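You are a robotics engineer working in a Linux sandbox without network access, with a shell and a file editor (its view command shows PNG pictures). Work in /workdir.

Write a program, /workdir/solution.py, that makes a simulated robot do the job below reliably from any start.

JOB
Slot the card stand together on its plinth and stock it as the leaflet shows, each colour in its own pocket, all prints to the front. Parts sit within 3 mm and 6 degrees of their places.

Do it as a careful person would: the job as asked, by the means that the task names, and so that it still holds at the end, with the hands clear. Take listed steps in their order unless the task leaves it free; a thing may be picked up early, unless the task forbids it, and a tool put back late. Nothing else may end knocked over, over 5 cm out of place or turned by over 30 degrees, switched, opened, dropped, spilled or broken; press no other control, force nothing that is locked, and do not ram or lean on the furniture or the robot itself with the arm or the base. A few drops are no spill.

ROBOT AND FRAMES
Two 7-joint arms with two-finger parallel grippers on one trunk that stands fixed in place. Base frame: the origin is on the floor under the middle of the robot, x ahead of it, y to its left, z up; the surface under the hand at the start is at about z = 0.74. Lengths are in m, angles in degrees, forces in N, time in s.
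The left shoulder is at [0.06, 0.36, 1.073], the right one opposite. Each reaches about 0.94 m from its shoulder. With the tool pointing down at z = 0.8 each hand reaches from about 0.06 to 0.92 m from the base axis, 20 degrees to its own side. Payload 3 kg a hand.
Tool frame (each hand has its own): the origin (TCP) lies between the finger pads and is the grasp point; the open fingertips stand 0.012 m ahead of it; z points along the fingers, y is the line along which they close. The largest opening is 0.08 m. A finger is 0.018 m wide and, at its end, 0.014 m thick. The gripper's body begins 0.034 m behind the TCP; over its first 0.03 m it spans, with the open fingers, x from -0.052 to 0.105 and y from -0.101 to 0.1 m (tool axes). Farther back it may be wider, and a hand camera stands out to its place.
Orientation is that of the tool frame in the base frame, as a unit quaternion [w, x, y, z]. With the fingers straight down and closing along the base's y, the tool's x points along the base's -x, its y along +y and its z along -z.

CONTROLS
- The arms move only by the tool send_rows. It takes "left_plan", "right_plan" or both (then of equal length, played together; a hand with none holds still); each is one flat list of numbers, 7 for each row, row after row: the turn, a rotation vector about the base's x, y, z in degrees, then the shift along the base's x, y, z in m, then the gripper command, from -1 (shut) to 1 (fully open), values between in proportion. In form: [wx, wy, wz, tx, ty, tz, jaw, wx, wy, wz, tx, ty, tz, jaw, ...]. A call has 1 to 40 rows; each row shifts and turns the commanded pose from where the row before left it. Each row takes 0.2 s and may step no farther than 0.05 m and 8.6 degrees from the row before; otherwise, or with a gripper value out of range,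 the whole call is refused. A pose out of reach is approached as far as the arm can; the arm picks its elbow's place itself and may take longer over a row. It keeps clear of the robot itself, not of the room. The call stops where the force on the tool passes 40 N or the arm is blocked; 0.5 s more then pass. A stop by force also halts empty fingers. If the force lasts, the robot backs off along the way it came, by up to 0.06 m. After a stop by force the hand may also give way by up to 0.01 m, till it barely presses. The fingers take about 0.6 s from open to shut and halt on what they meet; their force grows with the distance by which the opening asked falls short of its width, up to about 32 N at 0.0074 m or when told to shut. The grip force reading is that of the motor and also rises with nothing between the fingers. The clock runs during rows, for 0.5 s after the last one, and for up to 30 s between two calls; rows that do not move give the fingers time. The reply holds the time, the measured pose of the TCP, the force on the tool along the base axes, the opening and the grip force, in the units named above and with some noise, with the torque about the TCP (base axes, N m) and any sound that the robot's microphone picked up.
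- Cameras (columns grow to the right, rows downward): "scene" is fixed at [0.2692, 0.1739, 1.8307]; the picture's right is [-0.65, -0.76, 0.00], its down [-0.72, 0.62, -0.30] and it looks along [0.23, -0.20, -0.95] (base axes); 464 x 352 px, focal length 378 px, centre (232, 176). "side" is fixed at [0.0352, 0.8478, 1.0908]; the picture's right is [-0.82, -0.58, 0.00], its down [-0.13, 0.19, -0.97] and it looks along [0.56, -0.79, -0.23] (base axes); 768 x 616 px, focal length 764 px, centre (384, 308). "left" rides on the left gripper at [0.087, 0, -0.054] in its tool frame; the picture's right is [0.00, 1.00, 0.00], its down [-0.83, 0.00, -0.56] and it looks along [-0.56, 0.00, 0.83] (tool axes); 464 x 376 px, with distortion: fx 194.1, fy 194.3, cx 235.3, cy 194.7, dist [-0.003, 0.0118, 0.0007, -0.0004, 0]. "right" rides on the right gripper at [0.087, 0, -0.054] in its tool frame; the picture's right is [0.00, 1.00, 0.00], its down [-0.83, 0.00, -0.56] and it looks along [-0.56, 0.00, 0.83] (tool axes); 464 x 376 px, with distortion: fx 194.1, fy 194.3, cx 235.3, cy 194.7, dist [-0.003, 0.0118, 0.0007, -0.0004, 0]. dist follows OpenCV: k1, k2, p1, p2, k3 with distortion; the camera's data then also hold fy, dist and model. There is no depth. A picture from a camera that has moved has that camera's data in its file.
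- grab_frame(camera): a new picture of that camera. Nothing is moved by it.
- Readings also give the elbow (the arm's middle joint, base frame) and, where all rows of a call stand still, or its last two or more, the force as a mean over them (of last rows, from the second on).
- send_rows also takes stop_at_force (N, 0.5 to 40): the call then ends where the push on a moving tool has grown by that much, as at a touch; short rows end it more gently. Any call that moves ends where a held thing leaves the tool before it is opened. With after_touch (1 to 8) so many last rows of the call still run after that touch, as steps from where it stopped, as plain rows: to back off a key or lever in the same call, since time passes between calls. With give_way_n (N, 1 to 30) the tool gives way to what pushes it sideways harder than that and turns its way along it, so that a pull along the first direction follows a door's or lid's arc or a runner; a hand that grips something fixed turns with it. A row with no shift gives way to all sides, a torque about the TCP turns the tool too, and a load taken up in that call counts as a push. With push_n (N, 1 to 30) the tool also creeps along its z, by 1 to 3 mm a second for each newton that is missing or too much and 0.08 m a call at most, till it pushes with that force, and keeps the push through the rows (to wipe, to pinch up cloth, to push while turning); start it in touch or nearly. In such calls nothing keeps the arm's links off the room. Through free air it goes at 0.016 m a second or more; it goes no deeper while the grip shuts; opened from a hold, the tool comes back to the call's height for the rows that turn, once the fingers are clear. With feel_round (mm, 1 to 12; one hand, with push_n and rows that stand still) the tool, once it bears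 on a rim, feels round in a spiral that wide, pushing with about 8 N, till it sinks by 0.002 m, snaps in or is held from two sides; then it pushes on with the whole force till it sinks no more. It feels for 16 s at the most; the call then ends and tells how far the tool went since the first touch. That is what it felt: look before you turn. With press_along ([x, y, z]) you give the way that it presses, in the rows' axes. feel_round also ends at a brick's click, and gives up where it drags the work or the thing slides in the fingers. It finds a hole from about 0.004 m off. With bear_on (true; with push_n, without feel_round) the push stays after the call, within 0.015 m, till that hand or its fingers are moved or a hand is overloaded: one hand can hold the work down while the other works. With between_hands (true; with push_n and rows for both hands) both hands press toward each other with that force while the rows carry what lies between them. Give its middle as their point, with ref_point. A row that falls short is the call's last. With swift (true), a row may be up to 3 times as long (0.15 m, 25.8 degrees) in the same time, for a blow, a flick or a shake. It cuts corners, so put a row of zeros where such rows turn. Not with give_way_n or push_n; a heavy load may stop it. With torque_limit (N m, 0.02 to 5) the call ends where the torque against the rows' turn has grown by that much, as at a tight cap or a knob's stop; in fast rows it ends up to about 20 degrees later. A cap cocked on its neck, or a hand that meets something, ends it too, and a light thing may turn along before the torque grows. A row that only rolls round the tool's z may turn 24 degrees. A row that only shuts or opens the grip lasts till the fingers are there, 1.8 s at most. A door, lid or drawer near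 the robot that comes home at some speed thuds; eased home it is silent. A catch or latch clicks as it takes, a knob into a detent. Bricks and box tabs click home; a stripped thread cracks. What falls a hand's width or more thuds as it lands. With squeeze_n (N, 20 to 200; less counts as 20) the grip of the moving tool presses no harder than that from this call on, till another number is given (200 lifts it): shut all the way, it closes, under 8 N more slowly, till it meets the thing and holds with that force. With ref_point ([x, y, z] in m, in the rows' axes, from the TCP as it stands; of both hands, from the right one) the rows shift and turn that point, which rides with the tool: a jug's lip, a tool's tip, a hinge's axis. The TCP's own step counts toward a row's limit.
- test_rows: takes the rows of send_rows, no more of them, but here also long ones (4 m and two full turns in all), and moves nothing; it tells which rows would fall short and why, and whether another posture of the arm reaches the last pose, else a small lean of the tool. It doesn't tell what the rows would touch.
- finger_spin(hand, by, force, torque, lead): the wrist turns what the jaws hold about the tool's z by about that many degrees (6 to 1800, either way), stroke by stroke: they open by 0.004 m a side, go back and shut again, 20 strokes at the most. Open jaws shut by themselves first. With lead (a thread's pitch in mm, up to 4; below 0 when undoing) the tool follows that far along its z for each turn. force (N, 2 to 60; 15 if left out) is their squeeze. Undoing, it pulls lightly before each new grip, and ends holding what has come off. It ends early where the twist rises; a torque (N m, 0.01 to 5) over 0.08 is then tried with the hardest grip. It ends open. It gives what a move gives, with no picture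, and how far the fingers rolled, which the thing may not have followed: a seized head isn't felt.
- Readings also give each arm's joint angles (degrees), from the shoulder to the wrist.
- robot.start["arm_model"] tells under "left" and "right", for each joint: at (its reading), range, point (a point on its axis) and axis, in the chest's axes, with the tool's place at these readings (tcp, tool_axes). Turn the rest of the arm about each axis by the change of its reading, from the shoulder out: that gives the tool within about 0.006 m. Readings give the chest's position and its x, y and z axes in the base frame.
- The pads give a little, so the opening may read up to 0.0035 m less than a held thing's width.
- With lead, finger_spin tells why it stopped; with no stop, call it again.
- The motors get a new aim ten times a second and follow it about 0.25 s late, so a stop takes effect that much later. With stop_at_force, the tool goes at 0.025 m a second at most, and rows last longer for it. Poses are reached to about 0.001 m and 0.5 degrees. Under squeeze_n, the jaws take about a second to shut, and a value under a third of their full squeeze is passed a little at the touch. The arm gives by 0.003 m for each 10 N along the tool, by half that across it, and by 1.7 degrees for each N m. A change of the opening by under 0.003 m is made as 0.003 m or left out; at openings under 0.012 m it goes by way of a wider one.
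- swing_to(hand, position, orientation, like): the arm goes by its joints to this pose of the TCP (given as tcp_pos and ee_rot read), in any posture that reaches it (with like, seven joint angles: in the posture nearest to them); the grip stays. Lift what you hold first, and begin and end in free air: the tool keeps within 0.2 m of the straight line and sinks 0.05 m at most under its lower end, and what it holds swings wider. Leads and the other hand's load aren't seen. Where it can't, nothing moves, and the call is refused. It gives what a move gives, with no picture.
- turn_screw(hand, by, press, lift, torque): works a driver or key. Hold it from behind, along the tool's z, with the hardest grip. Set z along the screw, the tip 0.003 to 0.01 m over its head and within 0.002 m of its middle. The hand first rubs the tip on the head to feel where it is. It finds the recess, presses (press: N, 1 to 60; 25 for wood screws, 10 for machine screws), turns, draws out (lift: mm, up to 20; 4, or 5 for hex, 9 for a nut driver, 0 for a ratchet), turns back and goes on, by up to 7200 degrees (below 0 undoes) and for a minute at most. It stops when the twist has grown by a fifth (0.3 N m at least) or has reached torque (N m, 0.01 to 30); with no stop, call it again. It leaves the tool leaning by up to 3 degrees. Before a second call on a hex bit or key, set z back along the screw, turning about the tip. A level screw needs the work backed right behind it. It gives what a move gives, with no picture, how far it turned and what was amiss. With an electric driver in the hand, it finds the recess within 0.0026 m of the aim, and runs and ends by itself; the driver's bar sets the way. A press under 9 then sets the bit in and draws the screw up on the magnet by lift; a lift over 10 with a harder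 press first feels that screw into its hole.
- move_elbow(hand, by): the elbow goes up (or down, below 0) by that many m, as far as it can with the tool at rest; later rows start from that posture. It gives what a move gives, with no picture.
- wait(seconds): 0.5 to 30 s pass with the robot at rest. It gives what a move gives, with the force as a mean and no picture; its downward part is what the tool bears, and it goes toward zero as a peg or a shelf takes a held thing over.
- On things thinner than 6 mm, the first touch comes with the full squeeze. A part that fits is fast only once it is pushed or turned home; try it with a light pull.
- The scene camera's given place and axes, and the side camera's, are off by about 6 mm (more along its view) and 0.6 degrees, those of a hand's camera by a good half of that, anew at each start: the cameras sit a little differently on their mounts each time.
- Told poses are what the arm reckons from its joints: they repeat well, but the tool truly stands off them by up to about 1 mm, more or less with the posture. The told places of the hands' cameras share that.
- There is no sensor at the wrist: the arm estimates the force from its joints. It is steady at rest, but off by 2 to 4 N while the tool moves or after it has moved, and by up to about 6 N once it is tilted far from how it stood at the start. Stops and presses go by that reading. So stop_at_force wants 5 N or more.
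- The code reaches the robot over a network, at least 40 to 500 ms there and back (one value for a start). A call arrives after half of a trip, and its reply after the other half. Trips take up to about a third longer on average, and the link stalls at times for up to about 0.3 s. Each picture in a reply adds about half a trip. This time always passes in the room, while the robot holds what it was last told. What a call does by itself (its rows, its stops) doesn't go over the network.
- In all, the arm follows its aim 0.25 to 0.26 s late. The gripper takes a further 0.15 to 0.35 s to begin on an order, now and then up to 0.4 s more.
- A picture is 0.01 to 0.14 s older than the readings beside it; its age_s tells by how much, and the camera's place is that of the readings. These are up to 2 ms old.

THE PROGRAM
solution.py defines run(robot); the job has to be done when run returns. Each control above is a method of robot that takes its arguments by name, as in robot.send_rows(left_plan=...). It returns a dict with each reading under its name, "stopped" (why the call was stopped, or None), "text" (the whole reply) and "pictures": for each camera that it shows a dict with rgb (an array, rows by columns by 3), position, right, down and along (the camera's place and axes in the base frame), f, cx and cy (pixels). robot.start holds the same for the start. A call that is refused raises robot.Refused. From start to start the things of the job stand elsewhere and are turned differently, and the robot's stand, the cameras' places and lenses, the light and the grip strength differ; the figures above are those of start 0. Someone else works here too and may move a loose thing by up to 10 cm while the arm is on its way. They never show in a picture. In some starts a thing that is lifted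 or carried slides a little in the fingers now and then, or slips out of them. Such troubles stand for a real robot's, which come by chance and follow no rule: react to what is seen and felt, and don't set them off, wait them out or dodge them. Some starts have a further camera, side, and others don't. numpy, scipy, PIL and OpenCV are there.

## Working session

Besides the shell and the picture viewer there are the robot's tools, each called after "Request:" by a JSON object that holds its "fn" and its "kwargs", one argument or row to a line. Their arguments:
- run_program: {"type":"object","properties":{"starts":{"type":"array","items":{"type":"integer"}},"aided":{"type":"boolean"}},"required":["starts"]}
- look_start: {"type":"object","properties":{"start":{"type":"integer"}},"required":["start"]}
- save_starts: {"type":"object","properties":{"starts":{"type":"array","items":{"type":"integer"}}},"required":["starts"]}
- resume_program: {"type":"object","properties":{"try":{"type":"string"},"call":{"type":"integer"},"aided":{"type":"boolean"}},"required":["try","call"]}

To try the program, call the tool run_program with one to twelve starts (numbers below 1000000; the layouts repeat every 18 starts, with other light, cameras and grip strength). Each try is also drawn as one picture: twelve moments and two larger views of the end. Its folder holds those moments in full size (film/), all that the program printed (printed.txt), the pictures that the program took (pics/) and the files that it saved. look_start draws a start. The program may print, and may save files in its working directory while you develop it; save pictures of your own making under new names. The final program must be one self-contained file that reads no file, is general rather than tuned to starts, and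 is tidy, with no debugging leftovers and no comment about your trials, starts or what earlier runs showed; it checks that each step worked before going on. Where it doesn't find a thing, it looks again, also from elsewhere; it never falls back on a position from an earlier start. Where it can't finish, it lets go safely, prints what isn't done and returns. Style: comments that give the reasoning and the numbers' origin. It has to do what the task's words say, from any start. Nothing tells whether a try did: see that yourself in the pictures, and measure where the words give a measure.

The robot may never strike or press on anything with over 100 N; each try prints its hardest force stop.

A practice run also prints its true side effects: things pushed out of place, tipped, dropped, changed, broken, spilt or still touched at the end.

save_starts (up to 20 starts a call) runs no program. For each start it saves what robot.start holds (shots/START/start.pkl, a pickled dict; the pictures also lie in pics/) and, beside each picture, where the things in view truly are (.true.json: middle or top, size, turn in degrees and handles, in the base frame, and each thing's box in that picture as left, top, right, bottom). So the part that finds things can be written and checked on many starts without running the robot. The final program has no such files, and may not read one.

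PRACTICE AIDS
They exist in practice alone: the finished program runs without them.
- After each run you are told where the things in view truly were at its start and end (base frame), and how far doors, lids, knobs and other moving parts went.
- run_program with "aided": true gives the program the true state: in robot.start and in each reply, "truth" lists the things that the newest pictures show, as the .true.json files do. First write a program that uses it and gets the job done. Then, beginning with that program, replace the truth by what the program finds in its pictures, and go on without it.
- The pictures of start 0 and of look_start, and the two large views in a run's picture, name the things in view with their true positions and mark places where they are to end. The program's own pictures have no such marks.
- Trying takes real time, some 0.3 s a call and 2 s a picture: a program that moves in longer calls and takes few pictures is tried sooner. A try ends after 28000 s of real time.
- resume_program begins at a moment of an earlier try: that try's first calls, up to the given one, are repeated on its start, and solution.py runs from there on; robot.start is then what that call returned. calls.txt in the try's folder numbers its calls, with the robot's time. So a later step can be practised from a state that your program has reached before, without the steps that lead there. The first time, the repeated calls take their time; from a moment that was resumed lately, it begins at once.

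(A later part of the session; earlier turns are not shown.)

```bash
cd /workdir && cat src/g_cell.py src/h_plan.py src/i_watch.py
```

```text
# ---------------------------------------------------------------- moving and looking with both arms

TABLE_BOX = boxes_mm([[200, 2000, -2000, 2000, 0, TABLE / MM]])
CAMERA_BOX = boxes_mm([[-30, 30] * 3])
OWN_PALM = boxes_mm([[-44, 30, -101, 101, -60, -32]])  # what a hand's camera sees of its palm


def hand_boxes(gap):
    return np.r_[PALM, finger_boxes(gap)]


def back(T, mm):
    """The tool drawn back along its fingers."""
    return T @ shift(z=-mm)


def viewing(point, yaw, tilt, distance, aside=12):
    """The tool pose whose camera has the point `aside` degrees off its axis, clear of the fingers."""
    tool = turn("z", yaw) @ turn("y", tilt) @ DOWN
    sight = (tool @ CAMERA @ turn("x", aside))[:3, 2]
    return pose(point - sight * distance - put(tool, CAMERA[:3, 3])) @ tool


@functools.lru_cache(maxsize=None)
def viewings(distance):
    """Tool poses that look at the origin. From a tilt of 30 degrees on the camera looks away from
    its own hand, and so gets close to things that the other hand is busy with."""
    return np.array([viewing(np.zeros(3), yaw, tilt, distance + more, aside) for yaw in range(-180, 180, 20)
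                     for tilt, aside in ((-30, 10), (-15, 12), (0, 12), (15, 12), (30, 22), (45, 24), (57, 24))
                     for more in (0, 0.03, 0.06, 0.1, 0.14, 0.19)])


def in_picture(tools, points):
    """For each tool pose, which points its camera has in view past the open fingers."""
    local = np.einsum("nji,nmj->nmi", tools[:, :3, :3], points - tools[:, None, :3, 3])
    x, y, z = np.moveaxis(put(inv(CAMERA), local), -1, 0)
    own = Solids([(np.r_[OWN_PALM, finger_boxes(80)], np.eye(4))]).hide(local.reshape(-1, 3), CAMERA[:3, 3])
    return (abs(x) < 1.05 * z) & (abs(y) < 0.85 * z) & ~own.reshape(z.shape)  # the lens less a margin


class Cell:
    """The robot in its scene."""

    def __init__(self, robot):
        self.robot, self.readings, self.scene = robot, dict(robot.start), Scene()
        self.left, self.right = self.arms = [Arm(robot, name, self.readings) for name in HANDS]
        self.unseen = 270  # mm: how tall a thing not yet found can be; at first, the leaflet
        self.fixtures = [(CAMERA_BOX, pose(picture["position"]))
                         for name, picture in robot.start["pictures"].items() if name not in HANDS]
        self.parking = {arm: self._parking(arm) for arm in self.arms}
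        self.parked = {arm: arm.model.solve(self.parking[arm])[0][0] for arm in self.arms}

    def _parking(self, arm):
        """Swung out to its own side, as far as the fixed cameras leave room."""
        for swing in (65, 55, 45, 35):
            tool = pose([*arm.model.points[0, :2], 1.1]) @ turn("z", swing * arm.model.side) @ shift(400) @ DOWN
            if self.room_to_things(arm, arm.model.solve(tool)[0], Solids(self.fixtures))[0] > 30:
                break
        return tool

    def other(self, arm):
        return self.left if arm is self.right else self.right

    def load(self, arm):
        return next((thing for thing in self.scene.things if thing.parent is arm), None)

    def obstacles(self, *but):
        standing = [thing for thing in self.scene.known(*but) if thing.parent not in self.arms]
        return Solids([(TABLE_BOX, shift(z=self.unseen)), *self.fixtures]
                      + [(thing.shape.boxes, thing.T) for thing in standing])

    def room_to_things(self, arm, postures, obstacles):
        """How far (mm) the arm, its hand and its load stay from the obstacles."""
        tools, load = arm.model.chain(postures)[0], self.load(arm)
        balls, radii = arm.model.balls(postures)
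        room = np.minimum(obstacles.clearance(hand_boxes(arm.gap if load else 80), tools),
                          (obstacles.to_points(balls).min(2) - radii).min(1))
        return (np.minimum(room, obstacles.clearance(load.shape.hull, tools @ load.local)) if load else room) / MM

    def room_between(self, arm, postures, other_posture):
        """How far (mm) the arm in each posture stays from the other arm in one posture, beyond
        the 40 mm that the robot itself insists on."""
        other, load = self.other(arm), self.load(arm)
        tools, other_tool = arm.model.chain(postures)[0], other.model.chain(other_posture)[0][0]
        balls, radii = arm.model.balls(postures)
        other_balls = other.model.balls(other_posture)[0][0]
        other_hand = Solids([(hand_boxes(80), other_tool)] + [
            (thing.shape.hull, other_tool @ thing.local) for thing in self.scene.things if thing.parent is other])
        seen_from_tool = np.einsum("nji,nbj->nbi", tools[:, :3, :3], other_balls - tools[:, None, :3, 3])
        rooms = [(np.linalg.norm(balls[:, :, None] - other_balls, axis=3) - radii[:, None] - radii).min((1, 2)),
                 (other_hand.to_points(balls).min(2) - radii).min(1),
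                 (Solids([(hand_boxes(80), np.eye(4))]).to_points(seen_from_tool).min(2) - radii).min(1),
                 other_hand.clearance(hand_boxes(80), tools, 0.08)]
        if load:
            rooms.append(other_hand.clearance(load.shape.hull, tools @ load.local) + 0.03)
        return np.min(rooms, 0) / MM - 40

    def _route(self, arm, goal, posture):
        """Up, across by the joints, and down again, as low as is clear: two postures, or None."""
        lifts = np.array([0, 25, 55, 90, 130, 180, 240])
        obstacles, other_posture, ends = self.obstacles(), self.other(arm).joints, []
        for T, seed in ((arm.aim, arm.joints), (goal, posture)):
            postures, reach = arm.model.solve([raised(T, lift) for lift in lifts], seed)
            free = (reach > 0) & ((self.room_between(arm, postures, other_posture) > 0) | (lifts == 0))
            ends.append(postures[:np.argmin(np.r_[free, False])])
        for i, j in sorted(np.ndindex(len(ends[0]), len(ends[1])), key=lambda ij: sum(lifts[list(ij)])):
            shares = np.linspace(0, 1, int(abs(ends[0][i] - ends[1][j]).max() / (2 * DEG)) + 5)
            path = ends[0][i] + (ends[1][j] - ends[0][i]) * shares[:, None]
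            # The joints lag unevenly at speed, so the way needs more room than its ends.
            tcp = arm.model.chain(path)[0][:, :3, 3]
            away = np.linalg.norm(tcp[:, None] - tcp[[0, -1]], axis=2).min(1) / MM
            needed = np.minimum(8 + away / 4, 25)
            if ((self.room_to_things(arm, path, obstacles) > needed).all()
                    and (self.room_between(arm, path, other_posture) > needed - 20).all()):
                return raised(arm.aim, lifts[i]), path, raised(goal, lifts[j])
        return None

    def _swing(self, arm, path, goal):
        """swing_to keeps to the direct way only if that strays little, so long ways are halved."""
        tools = arm.model.chain(path)[0]
        tcp, half = tools[:, :3, 3], len(path) // 2
        stray = np.linalg.norm(tcp - np.linspace(tcp[0], tcp[-1], len(tcp)), axis=1).max()
        if len(path) > 8 and (stray > 0.12 or tcp[:, 2].min() < tcp[[0, -1], 2].min() - 0.03):
            self._swing(arm, path[:half + 1], tools[half])
            self._swing(arm, path[half:], goal)
        else:
            arm.swing(goal, path[-1])

    def go(self, arm, goal, posture=None):
        """Through free air to a pose, in a posture near the given one. Says whether there was a way."""
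        postures, reach = arm.model.solve(goal, posture)
        route = reach[0] > 0 and self._route(arm, goal, postures[0])
        if not route:
            return False
        up, path, above = route
        try:
            if apart(arm.aim, up)[0] > 1:
                arm.line(up, step=40)
            self._swing(arm, path, above)
            if apart(above, goal)[0] > 1:
                arm.line(goal, step=40)
        except NoWay:
            return False
        return True

    def go_round(self, arm, goal, posture=None):
        return self.go(arm, goal, posture) or (self.go(arm, self.ready(arm)) and self.go(arm, goal, posture))

    def travel(self, arm, goal, onward=None):
        """Like go, but if need be the other arm makes way, and this one goes by open space.
        The posture is one from which the arm can go straight on to `onward`, and up again."""
        other, onward = self.other(arm), goal if onward is None else onward
        posture = arm.model.solve(onward)[0][0]
        ahead = arm.model.solve([goal, onward, raised(onward, 130)], posture)[0]
        if self.room_between(arm, ahead, other.joints).min() > 15 and self.go(arm, goal, posture):
            return
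        if not self.is_parked(other):
            self.go_round(other, self.parking[other])
        if not self.go_round(arm, goal, posture):
            raise NoWay(f"there is no free way for the {arm.name} hand")

    @staticmethod
    def ready(arm):
        return pose([0.45, 0.36 * arm.model.side, 1.1]) @ DOWN

    def is_parked(self, arm):
        return apart(arm.tool, self.parking[arm])[0] < 20

    def park(self, arm):
        if not self.is_parked(arm):
            self.travel(arm, self.parking[arm])

    def shoot(self, arm):
        """A picture from a hand's camera."""
        other, wider = self.other(arm), np.array([-2, 2]) * MM
        balls, radii = other.model.balls(other.joints)
        robot = Solids([(np.r_[OWN_PALM, finger_boxes(arm.gap) + wider], arm.tool),
                        (hand_boxes(other.gap) + 1.5 * wider, other.tool)]
                       + [(np.tile([-0.8 * r, 0.8 * r], (1, 3, 1)), pose(p)) for p, r in zip(balls[0], radii)])
        return View(self.robot.grab_frame(camera=arm.name)["pictures"][arm.name], arm.mount, robot)

    def viewpoints(self, arm, points, distance, merit=None, beside=()):
        """Tool poses to see the points from, the best first. `merit` rates the directions from
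        them to the camera, and `beside` lists postures that the other arm is going to take."""
        middle = points.mean(0)
        tools = pose(middle) @ viewings(distance)
        postures, reach = arm.model.solve(tools)
        obstacles, some = self.obstacles(), np.nonzero(reach > 8)[0]
        if len(some):
            some = some[self.room_to_things(arm, postures[some], obstacles) > 22]
        for posture in beside:
            if len(some):
                some = some[self.room_between(arm, postures[some], posture) > 5]
        hiding = [obstacles] + [Solids([(hand_boxes(30), T)]) for posture in beside[:1]
                                for T in self.other(arm).model.chain(posture)[0]]
        scores = []
        for i, seen in zip(some, in_picture(tools[some], points)):
            sight = put(tools[i], CAMERA[:3, 3]) - middle
            seen &= ~np.any([solids.hide(points, middle + sight) for solids in hiding], 0)
            effort = abs(postures[i] - arm.joints).max() / np.pi + max(0, 25 - reach[i]) / 50
            scores.append(2 * seen.mean() - 5 * np.linalg.norm(sight) - 0.4 * effort
                          + (merit(sight / np.linalg.norm(sight)) if merit else 0))
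        return tools[some[np.argsort(scores)[::-1]]]

    def look_at(self, arm, points, distance, merit=None, beside=()):
        """A picture of the points. With `beside`, the other arm is busy and stays where it is."""
        for rank, tool in enumerate(self.viewpoints(arm, points, distance, merit, beside)[:40]):
            try:
                if rank == 0 and not len(beside):
                    self.travel(arm, tool)
                elif not (self.go_round if rank % 8 == 7 else self.go)(arm, tool):
                    continue
            except NoWay:
                continue
            if arm.opening < 80 and not self.load(arm):
                arm.jaws(80)
            return self.shoot(arm)
        raise NoWay(f"the {arm.name} camera cannot get a view")

    def look_round(self, arm, points, distance, count):
        """Several views, from directions as far apart as the arm allows."""
        views, sights = [], []
        for _ in range(count):
            views.append(self.look_at(arm, points, distance,
                                      lambda d: 1.5 * min([np.linalg.norm(d - s) for s in sights] + [0.9])))
            sights.append((views[-1].eye - points.mean(0)) / np.linalg.norm(views[-1].eye - points.mean(0)))
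        return views


def outline(thing, T=None):
    """Points just off a thing's surface, to judge how much of it a camera would see."""
    points, normals = thing.shape.skin(45)
    return put(thing.T if T is None else T, points + np.sign(normals) * MM)


# ---------------------------------------------------------------- choosing grasps

Grasp = collections.namedtuple("Grasp", "T width cost")  # the tool in the part's frame; mm
Move = collections.namedtuple("Move", "cost arm grasp goal opening release")
STEEP = np.cos(63 * DEG)  # tilted farther from straight down, the wrist comes near the table


@functools.lru_cache(maxsize=None)
def grasps_for(shape):
    """Ways to hold a part. The fingers close along its x or y axis, and lean about that axis.
    The pads reach 12 mm past the TCP, so a TCP level with an edge still has 12 mm of hold."""
    top = shape.high[2] / MM
    if shape is CHEEK:  # by the third step, the nearest to its middle that the palm allows
        ways = [("x", 5, (0, 36, STEP_TOP[3] - depth), lean, abs(lean) / 20 - depth / 20)
                for depth in (12, 7) for lean in (0, 15, -15, 30, -30)]
    elif shape is SIGN:  # by its ends, as a hand round its faces would foul the boards
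        ways = [("x", 70, (0, 0, top - depth), lean, abs(lean) / 60 - depth / 20)
                for depth in (10, 6, 2) for lean in (0, 15, -15, 25, -25, 35, -35, 45, -45)]
    elif shape is SHELF:  # by its divider
        ways = [("x", 5, (0, 0, top - depth), lean, abs(lean) / 60 - depth / 20)
                for depth in (12, 7, 2) for lean in (0, 12, -12, 22, -22, 32, -32)]
    elif shape is PACK:  # by its faces, or else across its 76 mm, which the jaws just clear
        ways = [("y", 24, (x, 0, z), lean, abs(x) / 60 + max(abs(z) - 38, 0) / 25)
                for x in (0, 14, -14, 28, -28) for z in (49.5, 44, 37, 25, 0, -25, -37)
                for lean in range(-165, 181, 15)]
        ways += [("x", 76, (0, y, z), lean, 1 + abs(y) / 12 + abs(z) / 80)
                 for y in (0, 5, -5, 9, -9) for z in (40, 25, 0, -25, -40) for lean in range(-165, 181, 15)]
    else:
        ways = [("y", 5, (x, 0, top - depth), lean, abs(x) / 25 + abs(lean) / 20 - depth / 20)
                for depth in (11, 7, 4, 1, -1) for x in (0, 30, -30, 60, -60) for lean in (0, 15, -15)]
    grasps = [Grasp(shift(*point) @ turn(axis, lean) @ turn("z", flip + 90 * (axis == "x")) @ DOWN, width, cost)
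              for axis, width, point, lean, cost in ways for flip in (0, 180)]
    room = Solids([(shape.boxes, np.eye(4))]).clearance(PALM, [grasp.T for grasp in grasps])
    return [grasp for grasp, mm in zip(grasps, room / MM) if mm > 4]


def seats():
    """Where the flat parts and the shelves belong, in the plinth's frame and in the leaflet's
    order, and then the six pockets."""
    level = [z - SLOT_DEPTH for z in STEP_TOP[1:4]]
    rows = [CHEEK_Y + (a + b) / 2 for a, b in zip(NOTCH_Y, NOTCH_Y[1:])]
    return ([shift(x, CHEEK_Y, -SLOT_DEPTH) for x in (CHEEK_X, -CHEEK_X)]
            + [shift(0, CHEEK_Y + y, floor - BOARD_NOTCH - SLOT_DEPTH) for y, floor in zip(NOTCH_Y, NOTCH_FLOOR)]
            + [shift(0, y, z) for y, z in zip(rows, level)] + [shift(0, SIGN_Y, -SLOT_DEPTH)]
            + [shift(x, y, z + 55) for y, z in zip(rows, level) for x in (-44, 44)])


# ---------------------------------------------------------------- knowing where things are

# Places on the table (x, y to the arm's own side) and the tool's tilt for each. Seen from 0.44 m
# they cover all that the arms reach, and every place there from several sides.
SWEEP = ((0.45, 0.1, 5), (0.67, 0.02, 0), (0.71, 0.2, 15), (0.67, 0.48, 15), (0.46, 0.36, 8), (0.34, 0.45, 25))
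ON_TABLE = spread((10, 10, 0), (0, 0, 3))  # a thing that lies flat, roughly placed
IN_RACK = spread((0.5, 0.5, 0.2), 0.3)                # the play between the rack's posts
MOUNT = spread(4, 0.5)     # a hand camera's told place, from the task
STAND = spread(0.4, 0.06)  # the arm's own error, from posture to posture


def share_of(sights):
    """The share of all their edge samples that fits of several things bore out."""
    return sum(share * count for share, count in sights) / max(sum(count for _, count in sights), 1)


class Watch(Cell):
    """Finds the things and keeps track of them."""

    def sweep(self, yaw=0):
        views = []
        for arm in self.arms[::-1]:
            self.park(self.other(arm))
            for x, y, tilt in SWEEP:
                tool = viewing(np.array([x, y * arm.model.side, TABLE]), yaw, tilt, 0.44)
                if arm.model.solve(tool)[1][0] > 0:
                    self.travel(arm, tool)
                    views.append(self.shoot(arm))
        return views

    def calibrate(self, views):
        """Fits the plinth and the cameras' true places on the hands to close views from all sides."""
        plinth, scene = self.scene.plinth, self.scene.known()
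        free = {plinth: ON_TABLE, **{arm.mount: MOUNT for arm in self.arms}}
        trials, guess = [], plinth.local
        for yaw in (0, 90, 180, 270):  # close views settle which side is the front
            for link in free:
                link.local = guess @ turn("z", yaw) if link is plinth else np.eye(4)
            sight = fit(views, [plinth], free, scene, (14, 12, 10, 8, 8, 6, 6, 4, 4, 3, 2, 1.5))
            trials.append((sight[plinth][0], yaw, [link.local for link in free]))
        for link, local in zip(free, max(trials)[2]):
            link.local = local
        free.update({plinth: spread(0.5, 0.1), **{view.stand: STAND for view in views}})
        if fit(views, [plinth], free, scene, (2, 1.5, 1.5))[plinth][0] < 0.7:
            raise Trouble("the plinth is not where it was first seen")

    def survey(self):
        scene = self.scene
        views = self.sweep()
        if not scene.find_plinth(views):
            raise Trouble("the plinth is not in sight")
        if not scene.find_leaflet(views):
            raise Trouble("the leaflet is not in sight")
        self.unseen = 120  # a cheek in the rack
        close = []
        for arm in self.arms:
            self.park(self.other(arm))
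            close += self.look_round(arm, outline(scene.plinth), 0.21, 4)
        self.calibrate(close)
        views += close
        if not scene.find_rack(views):
            raise Trouble("the rack is not in sight")
        for thing in scene.packs + scene.shelves:
            if not scene.find_loose(thing, views):
                raise Trouble(f"the {thing.name} is not in sight")
        scene.find_tray(views)
        scene.find_leaflet(views)
        self.stock = scene.read_map(views)
        self.unseen = 0
        return views

    def family(self, thing):
        return [part for part in self.scene.known() if thing in part.chain]

    def still_there(self, thing, views, play):
        """Refits a thing, with what rides on it, near its last pose. Says whether it is there,
        or None if the views show too little of it to tell."""
        before = thing.local
        sight = fit(views, self.family(thing), {thing: play}, self.scene.known())
        enough = sum(count for _, count in sight.values()) >= 25
        if enough and share_of(sight.values()) > 0.55:
            return True
        thing.local = before
        return False if enough else None

    def loose_things(self):
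        return [thing for thing in self.scene.shelves + self.scene.packs + self.scene.racked
                if thing.local is not None and thing.parent is None]

    def search(self, thing):
        """Finds a thing that has left its place: first close by, then all over the table."""
        place = put(thing.T, thing.shape.middle) if thing.local is not None else None
        thing.local, thing.parent = None, None
        if place is not None:
            around = np.insert(grid(place[:2, None] + [-0.1, 0.11], 0.05), 2, TABLE + 0.04, axis=2).reshape(-1, 3)
            self.unseen = 120
            try:
                views = self.look_round(self.arm_for(place), around, 0.3, 3)
            finally:
                self.unseen = 0
            if self.scene.find_loose(thing, views, place[:2, None] + [-0.16, 0.16]):
                return
        if not any(self.scene.find_loose(thing, self.sweep(yaw)) for yaw in (0, 40)):
            raise Trouble(f"the {thing.name} is not to be found")

    def arm_for(self, place):
        return self.left if place[1] > 0.1 else self.right

    def review(self, views, *but):
        """Someone may have moved things: looks for each that the views miss in its place."""
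        for thing in self.loose_things():
            if thing not in but:
                before = thing.local
                there = self.still_there(thing, views, spread(2, 2))
                thing.local = before
                if there is False:
                    self.inspect(thing, self.arm_for(thing.T[:3, 3]))

    def inspect(self, thing, arm):
        """Close views of a thing, and its pose from them."""
        for _ in range(2):
            if thing.parent is self.scene.rack:
                views = [self.look_at(arm, outline(thing), 0.2, lambda d: min(abs(d @ thing.T[:3, 1]), 0.5))]
                self.still_there(thing.parent, views, spread((2, 2, 0.5), (0.05, 0.05, 0.5)))
                there = self.still_there(thing, views, IN_RACK)
            elif thing.local is not None:
                views = self.look_round(arm, outline(thing), 0.18, 2)
                there = self.still_there(thing, views, spread(4, 5))
            else:
                there = False
            if there:
                if thing.shape is PACK:
                    self.scene.read_print(thing, views)
                return views
            self.search(thing)
        raise Trouble(f"the {thing.name} does not show clearly")
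```

```bash
cd /workdir && cat src/j_job.py
```

```text
# ---------------------------------------------------------------- handling the parts

STAND_OFF = 55  # mm before a grasp; no part reaches more than 30 mm past the TCP toward the palm
TOUCH = 6       # N; the force reading strays by up to 4 N while the arm moves


class Hands(Watch):
    """Picks parts up, sets them down and fits them into the stand."""

    def pick(self, thing, move, views):
        arm, grasp = move.arm, move.grasp
        self.travel(arm, back(thing.T @ grasp.T, STAND_OFF), thing.T @ grasp.T)
        view = self.shoot(arm)
        play = IN_RACK if thing.parent is self.scene.rack else spread(1.5, 1.5)
        if self.still_there(thing, [view], play) is False or not self.still_there(thing, views + [view], play):
            raise Trouble(f"the {thing.name} has been moved")
        tool = thing.T @ grasp.T
        arm.jaws(move.opening)
        arm.line(back(tool, 40))
        if arm.line(tool, step=5, stop_at_force=9):
            raise Trouble(f"the fingers met something at the {thing.name}")
        # Packs are cartons and get the softest grip; the rest is solid and needs a firm one.
        arm.width = grasp.width
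        arm.jaws(0, squeeze_n=20 if thing.shape is PACK else 200)
        if not arm.holds:
            raise Trouble(f"the fingers missed the {thing.name}")
        thing.local, thing.parent = inv(grasp.T), arm
        arm.line(raised(arm.aim, 40), step=10)
        self.check_hold(thing)

    @staticmethod
    def check_hold(thing):
        if not thing.parent.holds:
            raise Trouble(f"the {thing.name} has slipped out")

    def recover(self):
        """After a trouble: hands up and clear, and a look for what has left them."""
        for arm in self.arms:
            load = self.load(arm)
            if load and not arm.holds:
                load.attach(None)
                arm.line(raised(arm.aim, 50), step=15)
                self.search(load)
            elif self.room_to_things(arm, arm.joints, self.obstacles())[0] > 12:
                continue
            elif load:
                lifts = [raised(arm.aim, mm) for mm in range(10, 140, 10)]
                room = self.room_to_things(arm, arm.model.solve(lifts, arm.joints)[0], self.obstacles())
                arm.line(lifts[np.argmax(room > 12)], step=8)
            else:
                arm.jaws(max(arm.opening, min(arm.gap + 10, 80)))
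                arm.line(back(arm.aim, STAND_OFF), step=10)

    @staticmethod
    def grip_play(thing):
        """The pads fix a part across the fingers; between them it can slide and turn."""
        axes = abs(inv(thing.local)[:3, :3])
        play = spread((2.5, 0.4, 2.5), (0.25, 3, 0.25))
        return np.r_[axes @ play[:3], axes @ play[3:]]

    def find_in_hand(self, thing, views):
        """A part can slide in the fingers by more than a fit spans, so several guesses compete."""
        guess, trials = thing.local, []
        for slide in [np.eye(4), turn("y", 7), turn("y", -7)] + [
                shift(x, 0, z) for x, z in ((5, 0), (-5, 0), (0, 5), (0, 10), (0, -4))]:
            thing.local = slide @ guess
            share, count = fit(views, [thing], {thing: self.grip_play(thing)}, self.scene.known(), (4, 3, 1.5))[thing]
            trials.append((share + 0.03 * (not trials), thing.local))
            if trials[0][0] > 0.96:
                break
        thing.local = max(trials, key=lambda trial: trial[0])[1]

    def measure(self, thing, arms, play=None):
        """Fits the stand and a part at it to a picture from each hand, the one that holds first."""
        plinth, views = self.scene.plinth, [self.shoot(arm) for arm in arms]
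        seated = [part for part in self.family(plinth) if part is not plinth and part is not thing]
        places = [part.local for part in seated]
        free = {plinth: spread((1.5, 1.5, 0.3), (0.05, 0.05, 0.7)),
                thing: self.grip_play(thing) if play is None else play,
                views[1].stand: spread(1, 0.15), **{part: spread(0.3, 0.2) for part in seated}}
        sight = fit(views, [plinth, thing] + seated, free, self.scene.known())
        if play is None and sight[thing][0] < 0.85:
            self.find_in_hand(thing, views)
            sight = fit(views, [plinth, thing] + seated, free, self.scene.known(), (2, 1.5, 1.5))
        for part, place in zip(seated, places):
            part.local = place
        if share_of([sight[part] for part in seated + [plinth]]) < 0.55:
            raise Trouble("the stand is not as it was")
        if sight[thing][0] < 0.5:
            raise Trouble(f"the {thing.name} is not as it should be")
        return views

    def heights(self, thing, goal):
        """How far (mm) above its seat a part clears all of the stand, and the rim of its slot."""
        stand, lifts = solids_of(self.family(self.scene.plinth)), np.arange(0, 130)
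        plinth = self.scene.plinth.T
        over = stand.clearance(thing.shape.boxes, [raised(plinth @ goal, lift) for lift in lifts])
        aside = stand.clearance(thing.shape.boxes, [plinth @ shift(2, -4.5, lift) @ goal for lift in lifts])
        return lifts[np.argmax(over > 6 * MM)], lifts[np.argmax(aside > 0)]

    def post_watcher(self, thing, goal, tools):
        """The holding hand sees the part edge-on; the other one looks across its fingers."""
        arm, across = thing.parent, tools[0][:3, 1]
        postures = arm.model.solve(tools, arm.joints)[0]
        marks = outline(thing, tools[0] @ thing.local)
        marks = marks[np.argsort(-abs((marks - marks.mean(0)) @ np.cross(across, [0, 0, 1])))[:len(marks) // 2]]
        front = -goal[:3, 1]
        return self.look_at(self.other(arm), marks, 0.18, beside=postures,
                            merit=lambda d: 2 * min(d @ front if thing.shape is PACK else abs(d @ across), 0.65))

    def insert(self, thing, move):
        arm, plinth = move.arm, self.scene.plinth
        arms, goal = (arm, self.other(arm)), inv(plinth.T) @ move.goal
        clear, rim = self.heights(thing, goal)

        def tool(up, x=0.0, y=0.0):
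            return plinth.T @ shift(x, y, up) @ goal @ inv(thing.local)

        def height():
            foot = thing.shape.low * [0, 0, 1]
            return (put(inv(plinth.T @ goal) @ thing.T, foot) - foot)[2] / MM

        self.travel(arm, tool(clear + 15), tool(0))
        self.check_hold(thing)
        self.post_watcher(thing, move.goal, [tool(rim), tool(0), tool(clear + 15), back(tool(0), STAND_OFF)])
        views = self.measure(thing, arms)
        if thing.shape is PACK:
            before = thing.local
            self.scene.read_print(thing, views)
            if apart(before, thing.local)[1] > 90:
                raise Trouble(f"the {thing.name} is the wrong way round")
        # Risers and boards behind a part rise higher than those before it, so it first keeps shy of them.
        arm.line(tool(clear, y=-1.5))
        if arm.line(tool(rim + 3, y=-1.5), step=5, stop_at_force=TOUCH):
            raise Trouble(f"the {thing.name} met something above its place")
        for _ in range(6):
            self.measure(thing, arms)
            arm.line(tool(rim + 3), tool(rim + 1.5))
            arm.line(tool(-5), step=2, stop_at_force=TOUCH)
            if height() > 2.5:
                self.measure(thing, arms)
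            if height() < 2.5:
                break
            arm.line(raised(arm.aim, rim + 3 - height()), step=5)
        else:
            raise Trouble(f"the {thing.name} does not go in")
        self.check_hold(thing)
        arm.jaws(move.release)
        thing.attach(plinth)
        arm.line(back(arm.aim, STAND_OFF), step=15)
        self.measure(thing, arms, seat_play(thing))

    def set_down(self, thing, move):
        arm = move.arm
        self.travel(arm, raised(move.goal, 25) @ inv(thing.local), move.goal @ inv(thing.local))
        self.check_hold(thing)
        self.find_in_hand(thing, [self.shoot(arm)])
        tool = move.goal @ inv(thing.local)
        arm.line(raised(tool, 12))
        arm.line(raised(tool, -8), step=3, stop_at_force=TOUCH)
        arm.jaws(move.release)
        thing.attach(None)
        arm.line(back(arm.aim, STAND_OFF), step=15)


def seat_play(thing):
    """How far a part that was let go in its place can be off, by the room round it."""
    if thing.shape is PACK:
        return spread((2, 2, 1), (2, 1, 1.5))
    return spread((1.5, 0.6, 1), 0.7) if thing.shape is SHELF else spread((0.6, 0.6, 1), 0.7)


# ---------------------------------------------------------------- planning the moves

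# In the plinth's frame: what the finished stand takes up, and where the hands work at it.
STAND_SPACE = boxes_mm([[-104, 104, -92, 92, 1, 200]])
WORK_SPACE = boxes_mm([[-150, 150, -270, 110, -16, 200]])


class Planner(Hands):
    """Works out which arm is to move which part, by which grasp, and where to."""

    def rate(self, arm, tools, widths, obstacles, plays):
        """For tool poses round a part: a cost (infinite if the hand cannot come, open and lift there)
        and the best opening, which exceeds the part's width by one of the `plays`."""
        costs, openings = np.full(len(tools), np.inf), np.zeros(len(tools))
        steep = -tools[:, 2, 2] > STEEP
        for width, play in itertools.product(np.unique(widths), plays):
            opening, some = min(width + play, 80), np.nonzero(steep & (widths == width))[0]
            room = np.full(len(some), 40.0)
            for stage in (lambda T: T, lambda T: back(T, 18), lambda T: back(T, 45), lambda T: raised(T, 30)):
                if len(some):
                    room = np.minimum(room, obstacles.clearance(hand_boxes(opening), stage(tools[some]), 0.012) / MM)
                    some, room = some[room > 1], room[room > 1]
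            cost = 3 / room + 3 / (opening - width)
            better = cost < costs[some]
            costs[some[better]], openings[some[better]] = cost[better], opening
        some = np.nonzero(costs < np.inf)[0]
        if len(some):
            postures, reach = arm.model.solve(tools[some])
            balls, radii = arm.model.balls(postures)
            free = (obstacles.to_points(balls).min(2) - radii).min(1) > 0.01
            across = -arm.model.side * tools[some, 1, 3]
            for stage in (back(tools[some], STAND_OFF), raised(tools[some], 100)):
                postures, there = arm.model.solve(stage, postures)
                reach = np.minimum(reach, there)
                if (across > 0.1).any():
                    free &= self.room_between(arm, postures, self.parked[self.other(arm)]) > 10
            effort = 6 / np.maximum(reach, 3) + 1.5 * (1 + tools[some, 2, 2]) + 8 * np.maximum(across - 0.15, 0)
            costs[some] += np.where(free & (reach > 3), effort, np.inf)
        return costs, openings

    def moves(self, arm, thing, start, goals, obstacles):
        """The moves of a part from `start` to one of the goals in one grasp, the best first.
        Without a start, the arm has the part in its hand."""
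        if start is None:
            grasps = [Grasp(inv(thing.local), arm.width, 0)] * (thing.parent is arm)
        else:
            grasps = grasps_for(thing.shape)
        holds, widths = np.array([g.T for g in grasps]).reshape(-1, 4, 4), np.array([g.width for g in grasps])
        goals = np.asarray(goals)
        suits = (-(goals[:, None, 2, :3] * holds[:, :3, 2]).sum(2) > STEEP).any(0)
        costs, openings = np.where(suits, [g.cost for g in grasps], np.inf), np.zeros(len(grasps))
        if start is not None:
            more, openings[suits] = self.rate(arm, start @ holds[suits], widths[suits], obstacles, (18, 10, 6))
            costs[suits] += more
        best = [i for i in np.argsort(costs)[:max(3000 // len(goals), 24)] if costs[i] < np.inf]
        if not best:
            return []
        pairs = np.array(list(itertools.product(best, range(len(goals)))))
        more, releases = self.rate(arm, goals[pairs[:, 1]] @ holds[pairs[:, 0]], widths[pairs[:, 0]], obstacles, (10, 6))
        total = costs[pairs[:, 0]] + more
        return [Move(total[k], arm, grasps[pairs[k, 0]], goals[pairs[k, 1]], openings[pairs[k, 0]], releases[k])
                for k in np.argsort(total)[:200] if total[k] < np.inf]

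    def options(self, thing, start, goals, obstacles):
        """For each goal that one grasp can reach, the best move of either arm; the best first."""
        best = {}
        for move in sorted((m for arm in self.arms for m in self.moves(arm, thing, start, goals, obstacles)),
                           key=lambda move: move.cost):
            best.setdefault(move.goal.tobytes(), move)
        return list(best.values())

    def spots(self, thing):
        """Places with much room round them, on the tray or on the table between the things."""
        scene = self.scene
        bases = [base for base in (scene.tray, scene.rack, scene.plinth) if base.local is not None]
        hull = cv2.convexHull(np.float32(np.concatenate([put(b.T, b.shape.corners)[:, :2] for b in bases])))
        places = np.array([[x, y, TABLE + 0.01] for x, y in grid(Scene.REGION, 0.015).reshape(-1, 2)
                           if cv2.pointPolygonTest(hull, (x, y), True) > 0.03])
        room = np.minimum(solids_of(scene.known(thing, scene.tray)).to_points(places).min(1),
                          Solids([(WORK_SPACE, scene.plinth.T)]).to_points(places).min(1) + 0.04)
        inside = self.on_tray(places)
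        places[:, 2] = TABLE + TRAY.high[2] * (inside > 0)
        score = np.where(abs(inside) > 0.03, np.minimum(room, 0.15) + 0.3 * np.minimum(abs(inside), 0.07), 0)
        chosen = []
        while len(chosen) < 4 and score.max() > 0.06:
            chosen.append(places[score.argmax()])
            score[np.linalg.norm(places - chosen[-1], axis=1) < 0.09] = 0
        return chosen

    def on_tray(self, points):
        """How far inside the tray's edge the points lie."""
        return np.min(TRAY.high[:2] - abs(put(inv(self.scene.tray.T), points)[..., :2]), -1)

    def rest_poses(self, thing, turns):
        """Poses for a part to be left in, level and clear of everything."""
        obstacles, poses = self.obstacles(thing, self.scene.tray), []
        for spot, rest, yaw in itertools.product(self.spots(thing), resting(thing.shape, *turns), range(0, 360, 30)):
            T = pose(spot) @ turn("z", yaw + heading(self.scene.tray.T)) @ rest
            inside = self.on_tray(put(T, thing.shape.corners))
            level = inside.min() > 0 if spot[2] > TABLE else inside.max() < -0.01
            if level and obstacles.clearance(thing.shape.hull, raised(T, 12))[0] > 10 * MM:
                poses.append(T)
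        return poses

    def route(self, thing, start, goals, obstacles, stops):
        """The cost of getting a part to a goal with so many stops to regrasp it, and the first move.
        At the last stop it stands upright; at the one before it may lie on any side."""
        if stops == 0:
            return next(((move.cost, move) for move in self.options(thing, start, goals, obstacles)), (np.inf, None))
        turns = [np.eye(4)] if stops == 1 else [turn("x", 90), turn("x", -90)] + [
            turn("y", angle) for angle in (90, -90) if thing.shape is PACK]
        rests, routes = self.rest_poses(thing, turns), []
        for move in (self.options(thing, start, rests, obstacles) if rests else [])[:12 * stops]:
            routes.append((move.cost + self.route(thing, move.goal, goals, obstacles, stops - 1)[0], move))
            if sum(cost < np.inf for cost, _ in routes) == 3:
                break
        return min(routes, key=lambda route: route[0], default=(np.inf, None))

    def start_of(self, thing):
        return None if thing.parent in self.arms else thing.T

    def first_move(self, thing, goals, *without):
        """The first move of the shortest good route, or None."""
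        obstacles, start = self.obstacles(thing, *without), self.start_of(thing)
        direct, move = self.route(thing, start, goals, obstacles, 0)
        # Beyond a cost of 5, a grasp is close to what the arm or the gaps allow.
        for stops in (1, 2) if direct > 5 and thing.shape in (PACK, SHELF, SIGN) else ():
            cost, other = self.route(thing, start, goals, obstacles, stops)
            if min(cost, direct) < np.inf:
                return move if direct < cost - 1 else other
        return move

    def aside(self, thing, *without):
        """A move that gets a part out of the way, or None."""
        obstacles = self.obstacles(thing, *without)
        for axis, angles in (("x", [0]), ("x", [90, -90]), ("y", [90, -90]), ("y", [180])):
            turns = [turn(axis, angle) for angle in angles]
            rests = [T for T in self.rest_poses(thing, turns) if apart(T, thing.T)[0] > 50 or thing.parent]
            for move in self.options(thing, self.start_of(thing), rests, obstacles) if rests else []:
                return move
        return None

    def unblock(self, thing, plan, depth=2):
        """The part to move first, and its move: `plan` for the thing itself if that gives one,
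        else a neighbour without which it would."""
        move = plan()
        if move:
            return thing, move
        others = [other for other in self.loose_things() if other is not thing]
        places = [thing.T[:3, 3], self.scene.plinth.T[:3, 3]]
        others.sort(key=lambda other: np.linalg.norm(other.T[:3, 3] - places, axis=1).min())
        for count in (1, 2, 3, 5) if depth and not thing.parent in self.arms else ():
            for blockers in itertools.combinations(others[:max(count, 5 - count)], count):
                if plan(*blockers):
                    for other in blockers:
                        with contextlib.suppress(NoWay):
                            return self.unblock(other, functools.partial(self.aside, other), depth - 1)
        raise NoWay(f"there is no way to grasp the {thing.name}")

    def next_move(self, thing, seat):
        """The part to move next so as to seat this one, and its move."""
        held = next((load for load in map(self.load, self.arms) if load), None)
        stand = Solids([(STAND_SPACE, self.scene.plinth.T)])
        strays = [other for other in self.loose_things()
                  if other is not thing and stand.clearance(other.shape.boxes, other.T)[0] < 0]
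        if held is thing or not (held or strays):
            return self.unblock(thing, functools.partial(self.first_move, thing, self.goals(thing, seat)))
        stray = held or max(strays, key=lambda other: other.T[2, 3])
        return self.unblock(stray, functools.partial(self.aside, stray))

    def goals(self, thing, seat):
        both_ways = thing in self.scene.boards + self.scene.shelves
        return [self.scene.plinth.T @ seat @ turn("z", yaw) for yaw in (0, 180)[:1 + both_ways]]


# ---------------------------------------------------------------- the job

class Job(Planner):
    def is_seated(self, thing, seat):
        middle = pose(thing.shape.middle)
        return thing.parent is self.scene.plinth and any(
            mm < 2.6 and degrees < 4.5 for mm, degrees in
            (apart(goal @ middle, thing.T @ middle) for goal in self.goals(thing, seat)))

    def advance(self, thing, seat):
        """One move that brings a part nearer to its seat."""
        moved, move = self.next_move(thing, seat)
        if moved.parent not in self.arms:
            views = self.inspect(moved, move.arm)
            self.review(views, moved)
            seen, (moved, move) = moved, self.next_move(thing, seat)
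            self.pick(moved, move, views if moved is seen else self.inspect(moved, move.arm))
        if moved is thing and any(apart(move.goal, goal)[0] < 10 for goal in self.goals(thing, seat)):
            self.insert(thing, move)
            if self.is_seated(thing, seat) and thing in self.scene.racked:
                # A slot leaves less play than the measurement has error.
                thing.local = min((seat, seat @ turn("z", 180)), key=lambda T: apart(T, thing.local)[1])
        else:
            self.set_down(moved, move)

    def install(self, thing, seat):
        troubles = 0
        for _ in range(14):
            try:
                self.advance(thing, seat)
            except Trouble:
                troubles += 1
                if troubles > 5:
                    raise
                self.recover()
            if self.is_seated(thing, seat):
                return
        raise Trouble(f"the {thing.name} does not come to sit in its place")

    def steps(self):
        """Parts and their seats in the leaflet's order. Where it leaves a choice, among the shelves
        and between the packs of a row, the one that is easiest to get at comes first."""
        scene, places = self.scene, seats()
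        yield from zip(scene.cheeks + scene.boards, places)
        shelves = list(scene.shelves)
        for seat in places[8:5:-1]:
            shelf, _ = self.easiest([(shelf, seat) for shelf in shelves])
            shelves.remove(shelf)
            yield shelf, seat
        yield scene.sign, places[9]
        for row in (0, 2, 4):
            pair = list(zip(self.stock[row:row + 2], places[10 + row:]))
            first = self.easiest(pair)
            yield from sorted(pair, key=lambda step: step[0] is not first[0])

    def easiest(self, steps):
        return min(steps, key=lambda step: self.route(step[0], step[0].T, self.goals(*step), self.obstacles(step[0]), 0)[0])
```

```bash
cd /workdir && cat devlib.py x4.py x5.py smoke.py build.py; cat tr.sh lg.sh ins.sh; ls runs | tail -30
```

```text
# dev only: appended to the program by build.py; logging, snapshots, resume
import sys; sys.path.insert(0,"/workdir")
import pickle, time, os, sys, traceback
np.set_printoptions(precision=2,suppress=True,linewidth=200)
LOG=open('log.txt','a')
def note(*a):
    print(f'[{Rb.n}]',*a,file=LOG,flush=True)
class Rb:
    n=0; truth=None
    def __init__(s,r): s.r=r; s.start=r.start; s.Refused=r.Refused; Rb.truth=r.start.get('truth')
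    def __getattr__(s,k):
        if k.startswith('__'): raise AttributeError(k)
        f=getattr(s.r,k)
        def g(**kw):
            Rb.n+=1
            try: rp=f(**kw)
            except s.Refused as e: note('  REFUSED',k,e); raise
            Rb.truth=rp.get('truth',Rb.truth)
            if k!='grab_frame':
                h=kw.get('hand') or ('left' if 'left_plan' in kw else 'right')
                o={a:b for a,b in kw.items() if not a.endswith('_plan') and a not in('hand','position','orientation','like')}
                extra=[f'{a}:{b}' for a,b in rp.items() if not a.startswith(('left_','right_','chest')) and 'joints allow' not in a and a not in('time_s','text','pictures','truth','stopped')]
                note('  ',k[:5],h[0],len(kw.get(h+'_plan',[]))//7,o or '','t',rp['time_s'],np.round(np.array(rp[h+'_tcp_pos'])*1e3,1),'F',rp[h+'_ft_force'],'gap',round(rp[h+'_finger_gap']*1e3,1),(rp['stopped'] or '')[:150],*extra)
            return rp
        return g
def ov(v,things,k=2,scene=None):
    im=cv2.resize(np.clip(v.rgb,0,255).astype(np.uint8),None,fx=k,fy=k,interpolation=cv2.INTER_CUBIC); S=solids_of(scene or things)
    for t in things:
        P=v.edge_samples(t,S).points
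        for u in v.project(put(t.T,P)):
            x,y=np.round((u+.5)*k-.5).astype(int); im[y,x:x+2]=(255,0,255)
    return im
def save_ov(tag,views,things,scene=None,k=2):
    cv2.imwrite(f'o{Rb.n:04d}_{tag}.jpg',np.hstack([ov(v,things,k,scene) for v in views])[...,::-1],[cv2.IMWRITE_JPEG_QUALITY,92])
def strip(job,f):
    r=job.robot; job.robot=None
    for a in job.arms: a.robot=None
    job.readings.pop('pictures',None)
    try: f()
    finally:
        job.robot=r
        for a in job.arms: a.robot=r
class Pk(pickle.Pickler):
    def persistent_id(s,o):
        if isinstance(o,Shape):
            return next((i for i,x in enumerate(SHAPES) if x is o),None)
        if isinstance(o,type) and globals().get(o.__name__) is o and o.__module__==__name__: return o.__name__
class Un(pickle.Unpickler):
    def persistent_load(s,i): return SHAPES[i] if isinstance(i,int) else globals()[i]
SHAPES=[PLINTH,CHEEK,SIGN,SHELF,PACK,RACK,TRAY,LEAFLET,*BOARDS]
def snap(job,tag,extra=None):
    def f():
        with open(f's{Rb.n:04d}_{tag}.pkl','wb') as o: Pk(o).dump((job,extra))
    strip(job,f)
def unsnap(path,robot=None):
    job,extra=Un(open(path,'rb')).load(); job.robot=robot
    for a in job.arms: a.robot=robot
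    Rb.n=int(os.path.basename(path)[1:5])
    return job,extra
_fit=fit
def fit(views,shown,free,scene,reaches=(4,3,2,1.5,1.5)):
    b={l:l.local for l in free}; r=_fit(views,shown,free,scene,reaches)
    if sum(c for _,c in r.values())>0: note('    fit',len(views),' '.join(f'{t.name}:{s:.2f}/{int(c)}' for t,(s,c) in r.items()),'|',' '.join(f'{getattr(l,"name",type(l).__name__)}{np.round(to_twist(inv(b[l])@l.local)/np.r_[[MM]*3,[DEG]*3],2)}' for l in list(free)[:3]))
    return r
import copy as _copy
_View_init=View.__init__
def _vi(s,picture,mount,robot): _View_init(s,picture,mount,robot); s.picture=picture
View.__init__=_vi
def _vget(s): return {k:v for k,v in s.__dict__.items() if k not in('rgb','light')}
def _vset(s,d):
    m=Mount(); _View_init(s,d['picture'],m,d['robot']); s.__dict__.update(d)
View.__getstate__=_vget; View.__setstate__=_vset
def mm(T): return to_twist(T)/np.r_[[MM]*3,[DEG]*3]
def wrap(cls,name,before=None,after=None):
    f=getattr(cls,name)
    def g(s,*a,**k):
        if before: before(s,*a,**k)
        try: r=f(s,*a,**k)
        except Trouble as e:
            if not getattr(e,'seen',0): e.seen=1; note('TROUBLE in',name,':',e)
            raise
        if after: after(s,r,*a,**k)
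        return r
    setattr(cls,name,g)
def tag(t): return t.name.replace(' ','')
def _meas(s,V,t,arms,play=None):
    P=s.scene.plinth; L=inv(P.T)@t.T; g=min((x@turn('z',y) for x in seats() for y in (0,180)),key=lambda x:np.linalg.norm((x[:2,3]-L[:2,3]))*3+abs(x[2,3]-L[2,3])*.02+apart(x,L)[1]*.01)
    if getattr(s,'cur',None) is not None: g=min((s.cur@turn('z',y) for y in (0,180)),key=lambda x:apart(x,L)[1])
    note('   REL',t.name,mm(inv(s.cur if getattr(s,'cur',None) is not None else g)@L@inv(g)@(s.cur if getattr(s,'cur',None) is not None else g)),'eye',put(inv(P.T),V[-1].eye)*1e3)
    snap(s,'m_'+tag(t),V)
def _adv(s,t,seat): s.cur=seat; note('ADVANCE',t.name); snap(s,'adv_'+tag(t))
wrap(Hands,'measure',after=_meas)
wrap(Job,'advance',before=_adv)
wrap(Watch,'inspect',before=lambda s,t,a:note('  inspect',t.name,a.name),after=lambda s,V,t,a:snap(s,'i_'+tag(t),V))
wrap(Watch,'search',before=lambda s,t:note('  SEARCH',t.name))
wrap(Hands,'pick',before=lambda s,t,m,V:note('  pick',t.name,m.arm.name,'cost %.1f w %d open %d'%(m.cost,m.grasp.width,m.opening),'at',m.grasp.T[:3,3]*1e3,'dir',m.grasp.T[:3,2],'lean',(t.T@m.grasp.T)[:3,2]))
wrap(Hands,'set_down',before=lambda s,t,m:note('  SETDOWN',t.name,m.goal[:3,3],m.goal[2,:3]))
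wrap(Hands,'insert'); wrap(Hands,'heights',after=lambda s,r,*a:note('  heights',r))
wrap(Scene,'_writing',after=lambda s,r,p,V,z:note('    writing',p.name,z,round(r,2)))
wrap(Hands,'recover',before=lambda s:(note('RECOVER'),snap(s,'rec')))
wrap(Planner,'next_move'); wrap(Planner,'aside',after=lambda s,r,t,*w:note('  aside',t.name,bool(r))); wrap(Hands,'find_in_hand',before=lambda s,t,V:note('  FINDHAND'))
_fl=Scene.find_loose
def fl(s,t,V,*a):
    r=_fl(s,t,V,*a); note('   FIND',t.name,r,(put(t.T,t.shape.middle)*1e3,t.T[2,:3]) if r else ''); return r
Scene.find_loose=fl
def run(robot):
    robot=Rb(robot); J=Job(robot); t0=time.time()
    try:
        V=J.survey(); snap(J,'survey',V)
        for t,seat in J.steps():
            try: J.install(t,seat)
            except Trouble as e:
                note(traceback.format_exc()); print('NOT',t.name,e); note('NOT',t.name)
                if t.shape is CHEEK or any(map(J.load,J.arms)): break
        for a in J.arms: J.park(a)
    except Exception as e: note(traceback.format_exc()); print('EXC',repr(e)[:100])
    note('END',time.time()-t0)
import glob
def run(robot):
    f=sorted(glob.glob('/workdir/runs/018_start18/s*_adv_shelf3.pkl'))[0]
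    rb=Rb(robot); J,V=unsnap(f,rb); J.readings.update(robot.start); S=J.scene; t=S.shelves[2]; arm=J.left
    for a in J.arms: a.aim=a.tool
    m=J.first_move(t,J.goals(t,J.cur)); G=t.T@m.grasp.T; note(arm.tool[:3,3],J.right.tool[:3,3])
    def test(tag,*goals):
        plan=[]; A=arm.aim
        for B in goals:
            plan+=[*Rotation.from_matrix(B[:3,:3]@A[:3,:3].T).as_rotvec(degrees=True),*(B[:3,3]-A[:3,3]),1]; A=B
        try: r=robot.test_rows(left_plan=[float(x) for x in plan]); note(tag,r['text'][:700])
        except robot.Refused as e: note(tag,'REF',e)
    test('line',*[between(arm.aim,raised(back(G,55),60),s) for s in np.linspace(.1,1,10)],back(G,55),G)
    for dx in (0,15,30,45,60,90):
        T=shift(dx)@back(G,55); q,_=arm.model.solve(T)
        try: arm.swing(T,q[0]); note('ok',dx,J.room_between(arm,q,J.right.joints)); break
        except NoWay: note('no',dx,J.room_between(arm,q,J.right.joints))
    try: arm.line(back(G,55),step=10)
    except Trouble as e: note(e)
# kinematic dry run: ideal robot, ideal sight; exercises travel, planner and the job's control flow
from offd import *
import sys,time
OUT=[]; L.note=lambda *a:OUT.append(' '.join(map(str,a))); L.snap=lambda *a:None
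class Dry:
    class Refused(Exception): pass
    def __init__(s,n): s.start=load(n); s.n=0
    def st(s,a,T,q):
        x,y,z,w=Rotation.from_matrix(T[:3,:3]).as_quat(); h=a.name; s.n+=1
        return {h+'_tcp_pos':T[:3,3],h+'_ee_rot':[w,x,y,z],h+'_joint angles':q/DEG,h+'_finger_gap':max(a.opening,a.width*(a.opening==0))*MM,'stopped':None}
    def send_rows(s,left_plan=None,right_plan=None,**k):
        a=s.J.left if left_plan else s.J.right; T=a.aim
        if k.get('stop_at_force') and s.J.load(a) and k['stop_at_force']==6 and len(left_plan or right_plan)>7 and abs((left_plan or right_plan)[5])<.0031: T=raised(T,5 if abs((left_plan or right_plan)[5])<.0021 else 8)
        q,re=a.model.solve(T,a.joints); r=s.st(a,T,q[0]); a.aim=T
        if re[0]<0: r['out of reach']=1; OUT.append('OUT OF REACH')
        return r
    def swing_to(s,hand,position,orientation,like):
        a=getattr(s.J,hand); w,x,y,z=orientation
        return s.st(a,pose(position,Rotation.from_quat([x,y,z,w]).as_matrix()),np.array(like)*DEG)
class V0:
    def __init__(s,arm): s.eye=put(arm.tool,CAMERA[:3,3]); s.stand=Link(np.eye(4))
L.fit=lambda views,shown,free,scene,reaches=0:{t:(1,100) for t in shown}
Cell.shoot=lambda s,arm:V0(arm); Scene.read_print=lambda *a:True
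for n in eval(sys.argv[1]) if len(sys.argv)>1 else [0]:
    R=Dry(n); J=R.J=Job(R); S=J.scene; t0=time.time(); OUT.clear(); P=pickle.load(open(f'/workdir/data/s{n}.pkl','rb'))
    try:
        J.sweep()
        for t in S.things: t.local=P.get(t.name)
        for t in S.racked: t.attach(S.rack)
        for p in S.packs:
            if p.T[2,2]<-.9: p.local=p.local@turn('y',180)
        J.unseen=0; J.stock=[S.packs[i] for i in (0,2,4,1,3,5)]
        for t,seat in J.steps(): J.install(t,seat)
        for a in J.arms: J.park(a)
        res='ok'
    except Trouble as e: res='FAIL '+str(e)
    print(n,res,R.n,'calls',[o.split()[1] for o in OUT if 'SETDOWN' in o],[o[8:60] for o in OUT if 'TROUBLE' in o or 'OUT OF' in o][:4],round(time.time()-t0),flush=True)
    open(f'/workdir/v/smoke{n}.txt','w').write('\n'.join(OUT))
import sys,glob
src='\n\n\n'.join(open(f).read().strip('\n') for f in sorted(glob.glob('/workdir/src/[a-z]_*.py')))+'\n'
open('/workdir/lib.py','w').write(src)
dev=open('/workdir/devlib.py').read()
open('/workdir/libdev.py','w').write(src+dev.replace("open('log.txt','a')","sys.stdout"))
if len(sys.argv)>1: src+='\n\n'+dev+open(sys.argv[1]).read()
open('/workdir/solution.py','w').write(src)
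# tr.sh run : troubles, with the part at hand
for d in runs/$1*; do echo "== $d"; awk '/ADVANCE/{p=$3 $4} /TROUBLE|NOT |left the tool|SETDOWN/{s=$0; if(s~/left the tool/ && s!~/TROUBLE|NOT/) s=$1 " SLIP " $7 $8 $9 $10 $11; sub(/TROUBLE in /,"",s); k=s; sub(/^\[[0-9]*\] */,"",k); if(k!=l && s~/^\[/) print p, substr(s,1,'${2:-90}'); l=k}' $d/log.txt | head -${3:-9}; done
# lg.sh run : short log
grep -E "REL|TROUBLE|ADVANCE|RECOVER|SEARCH|NOT|SETDOWN|pick |left the tool|FIND|END|writing" runs/$1/log.txt | sed 's/ eye .*//' | cut -c1-${2:-170}
# ins.sh run from to : insertion log
awk -v a=$2 -v b=$3 '{n=substr($1,2)+0} n>=a&&n<=b' runs/$1/log.txt | grep -E "REL|stop_at|TROUBLE|pick " | sed -E "s/ eye .*//; s/stopped.*/STOP/; s/\{.*\} t [0-9.]+//; s/ +/ /g" | cut -c1-120
002_start2
015_start0
016_start1
016_start6
016_start7
018_start18
018_start19
018_start21
018_start23
018_start24
018_start25
018_start26
018_start27
018_start28
018_start30
019_start23
020_start27
```

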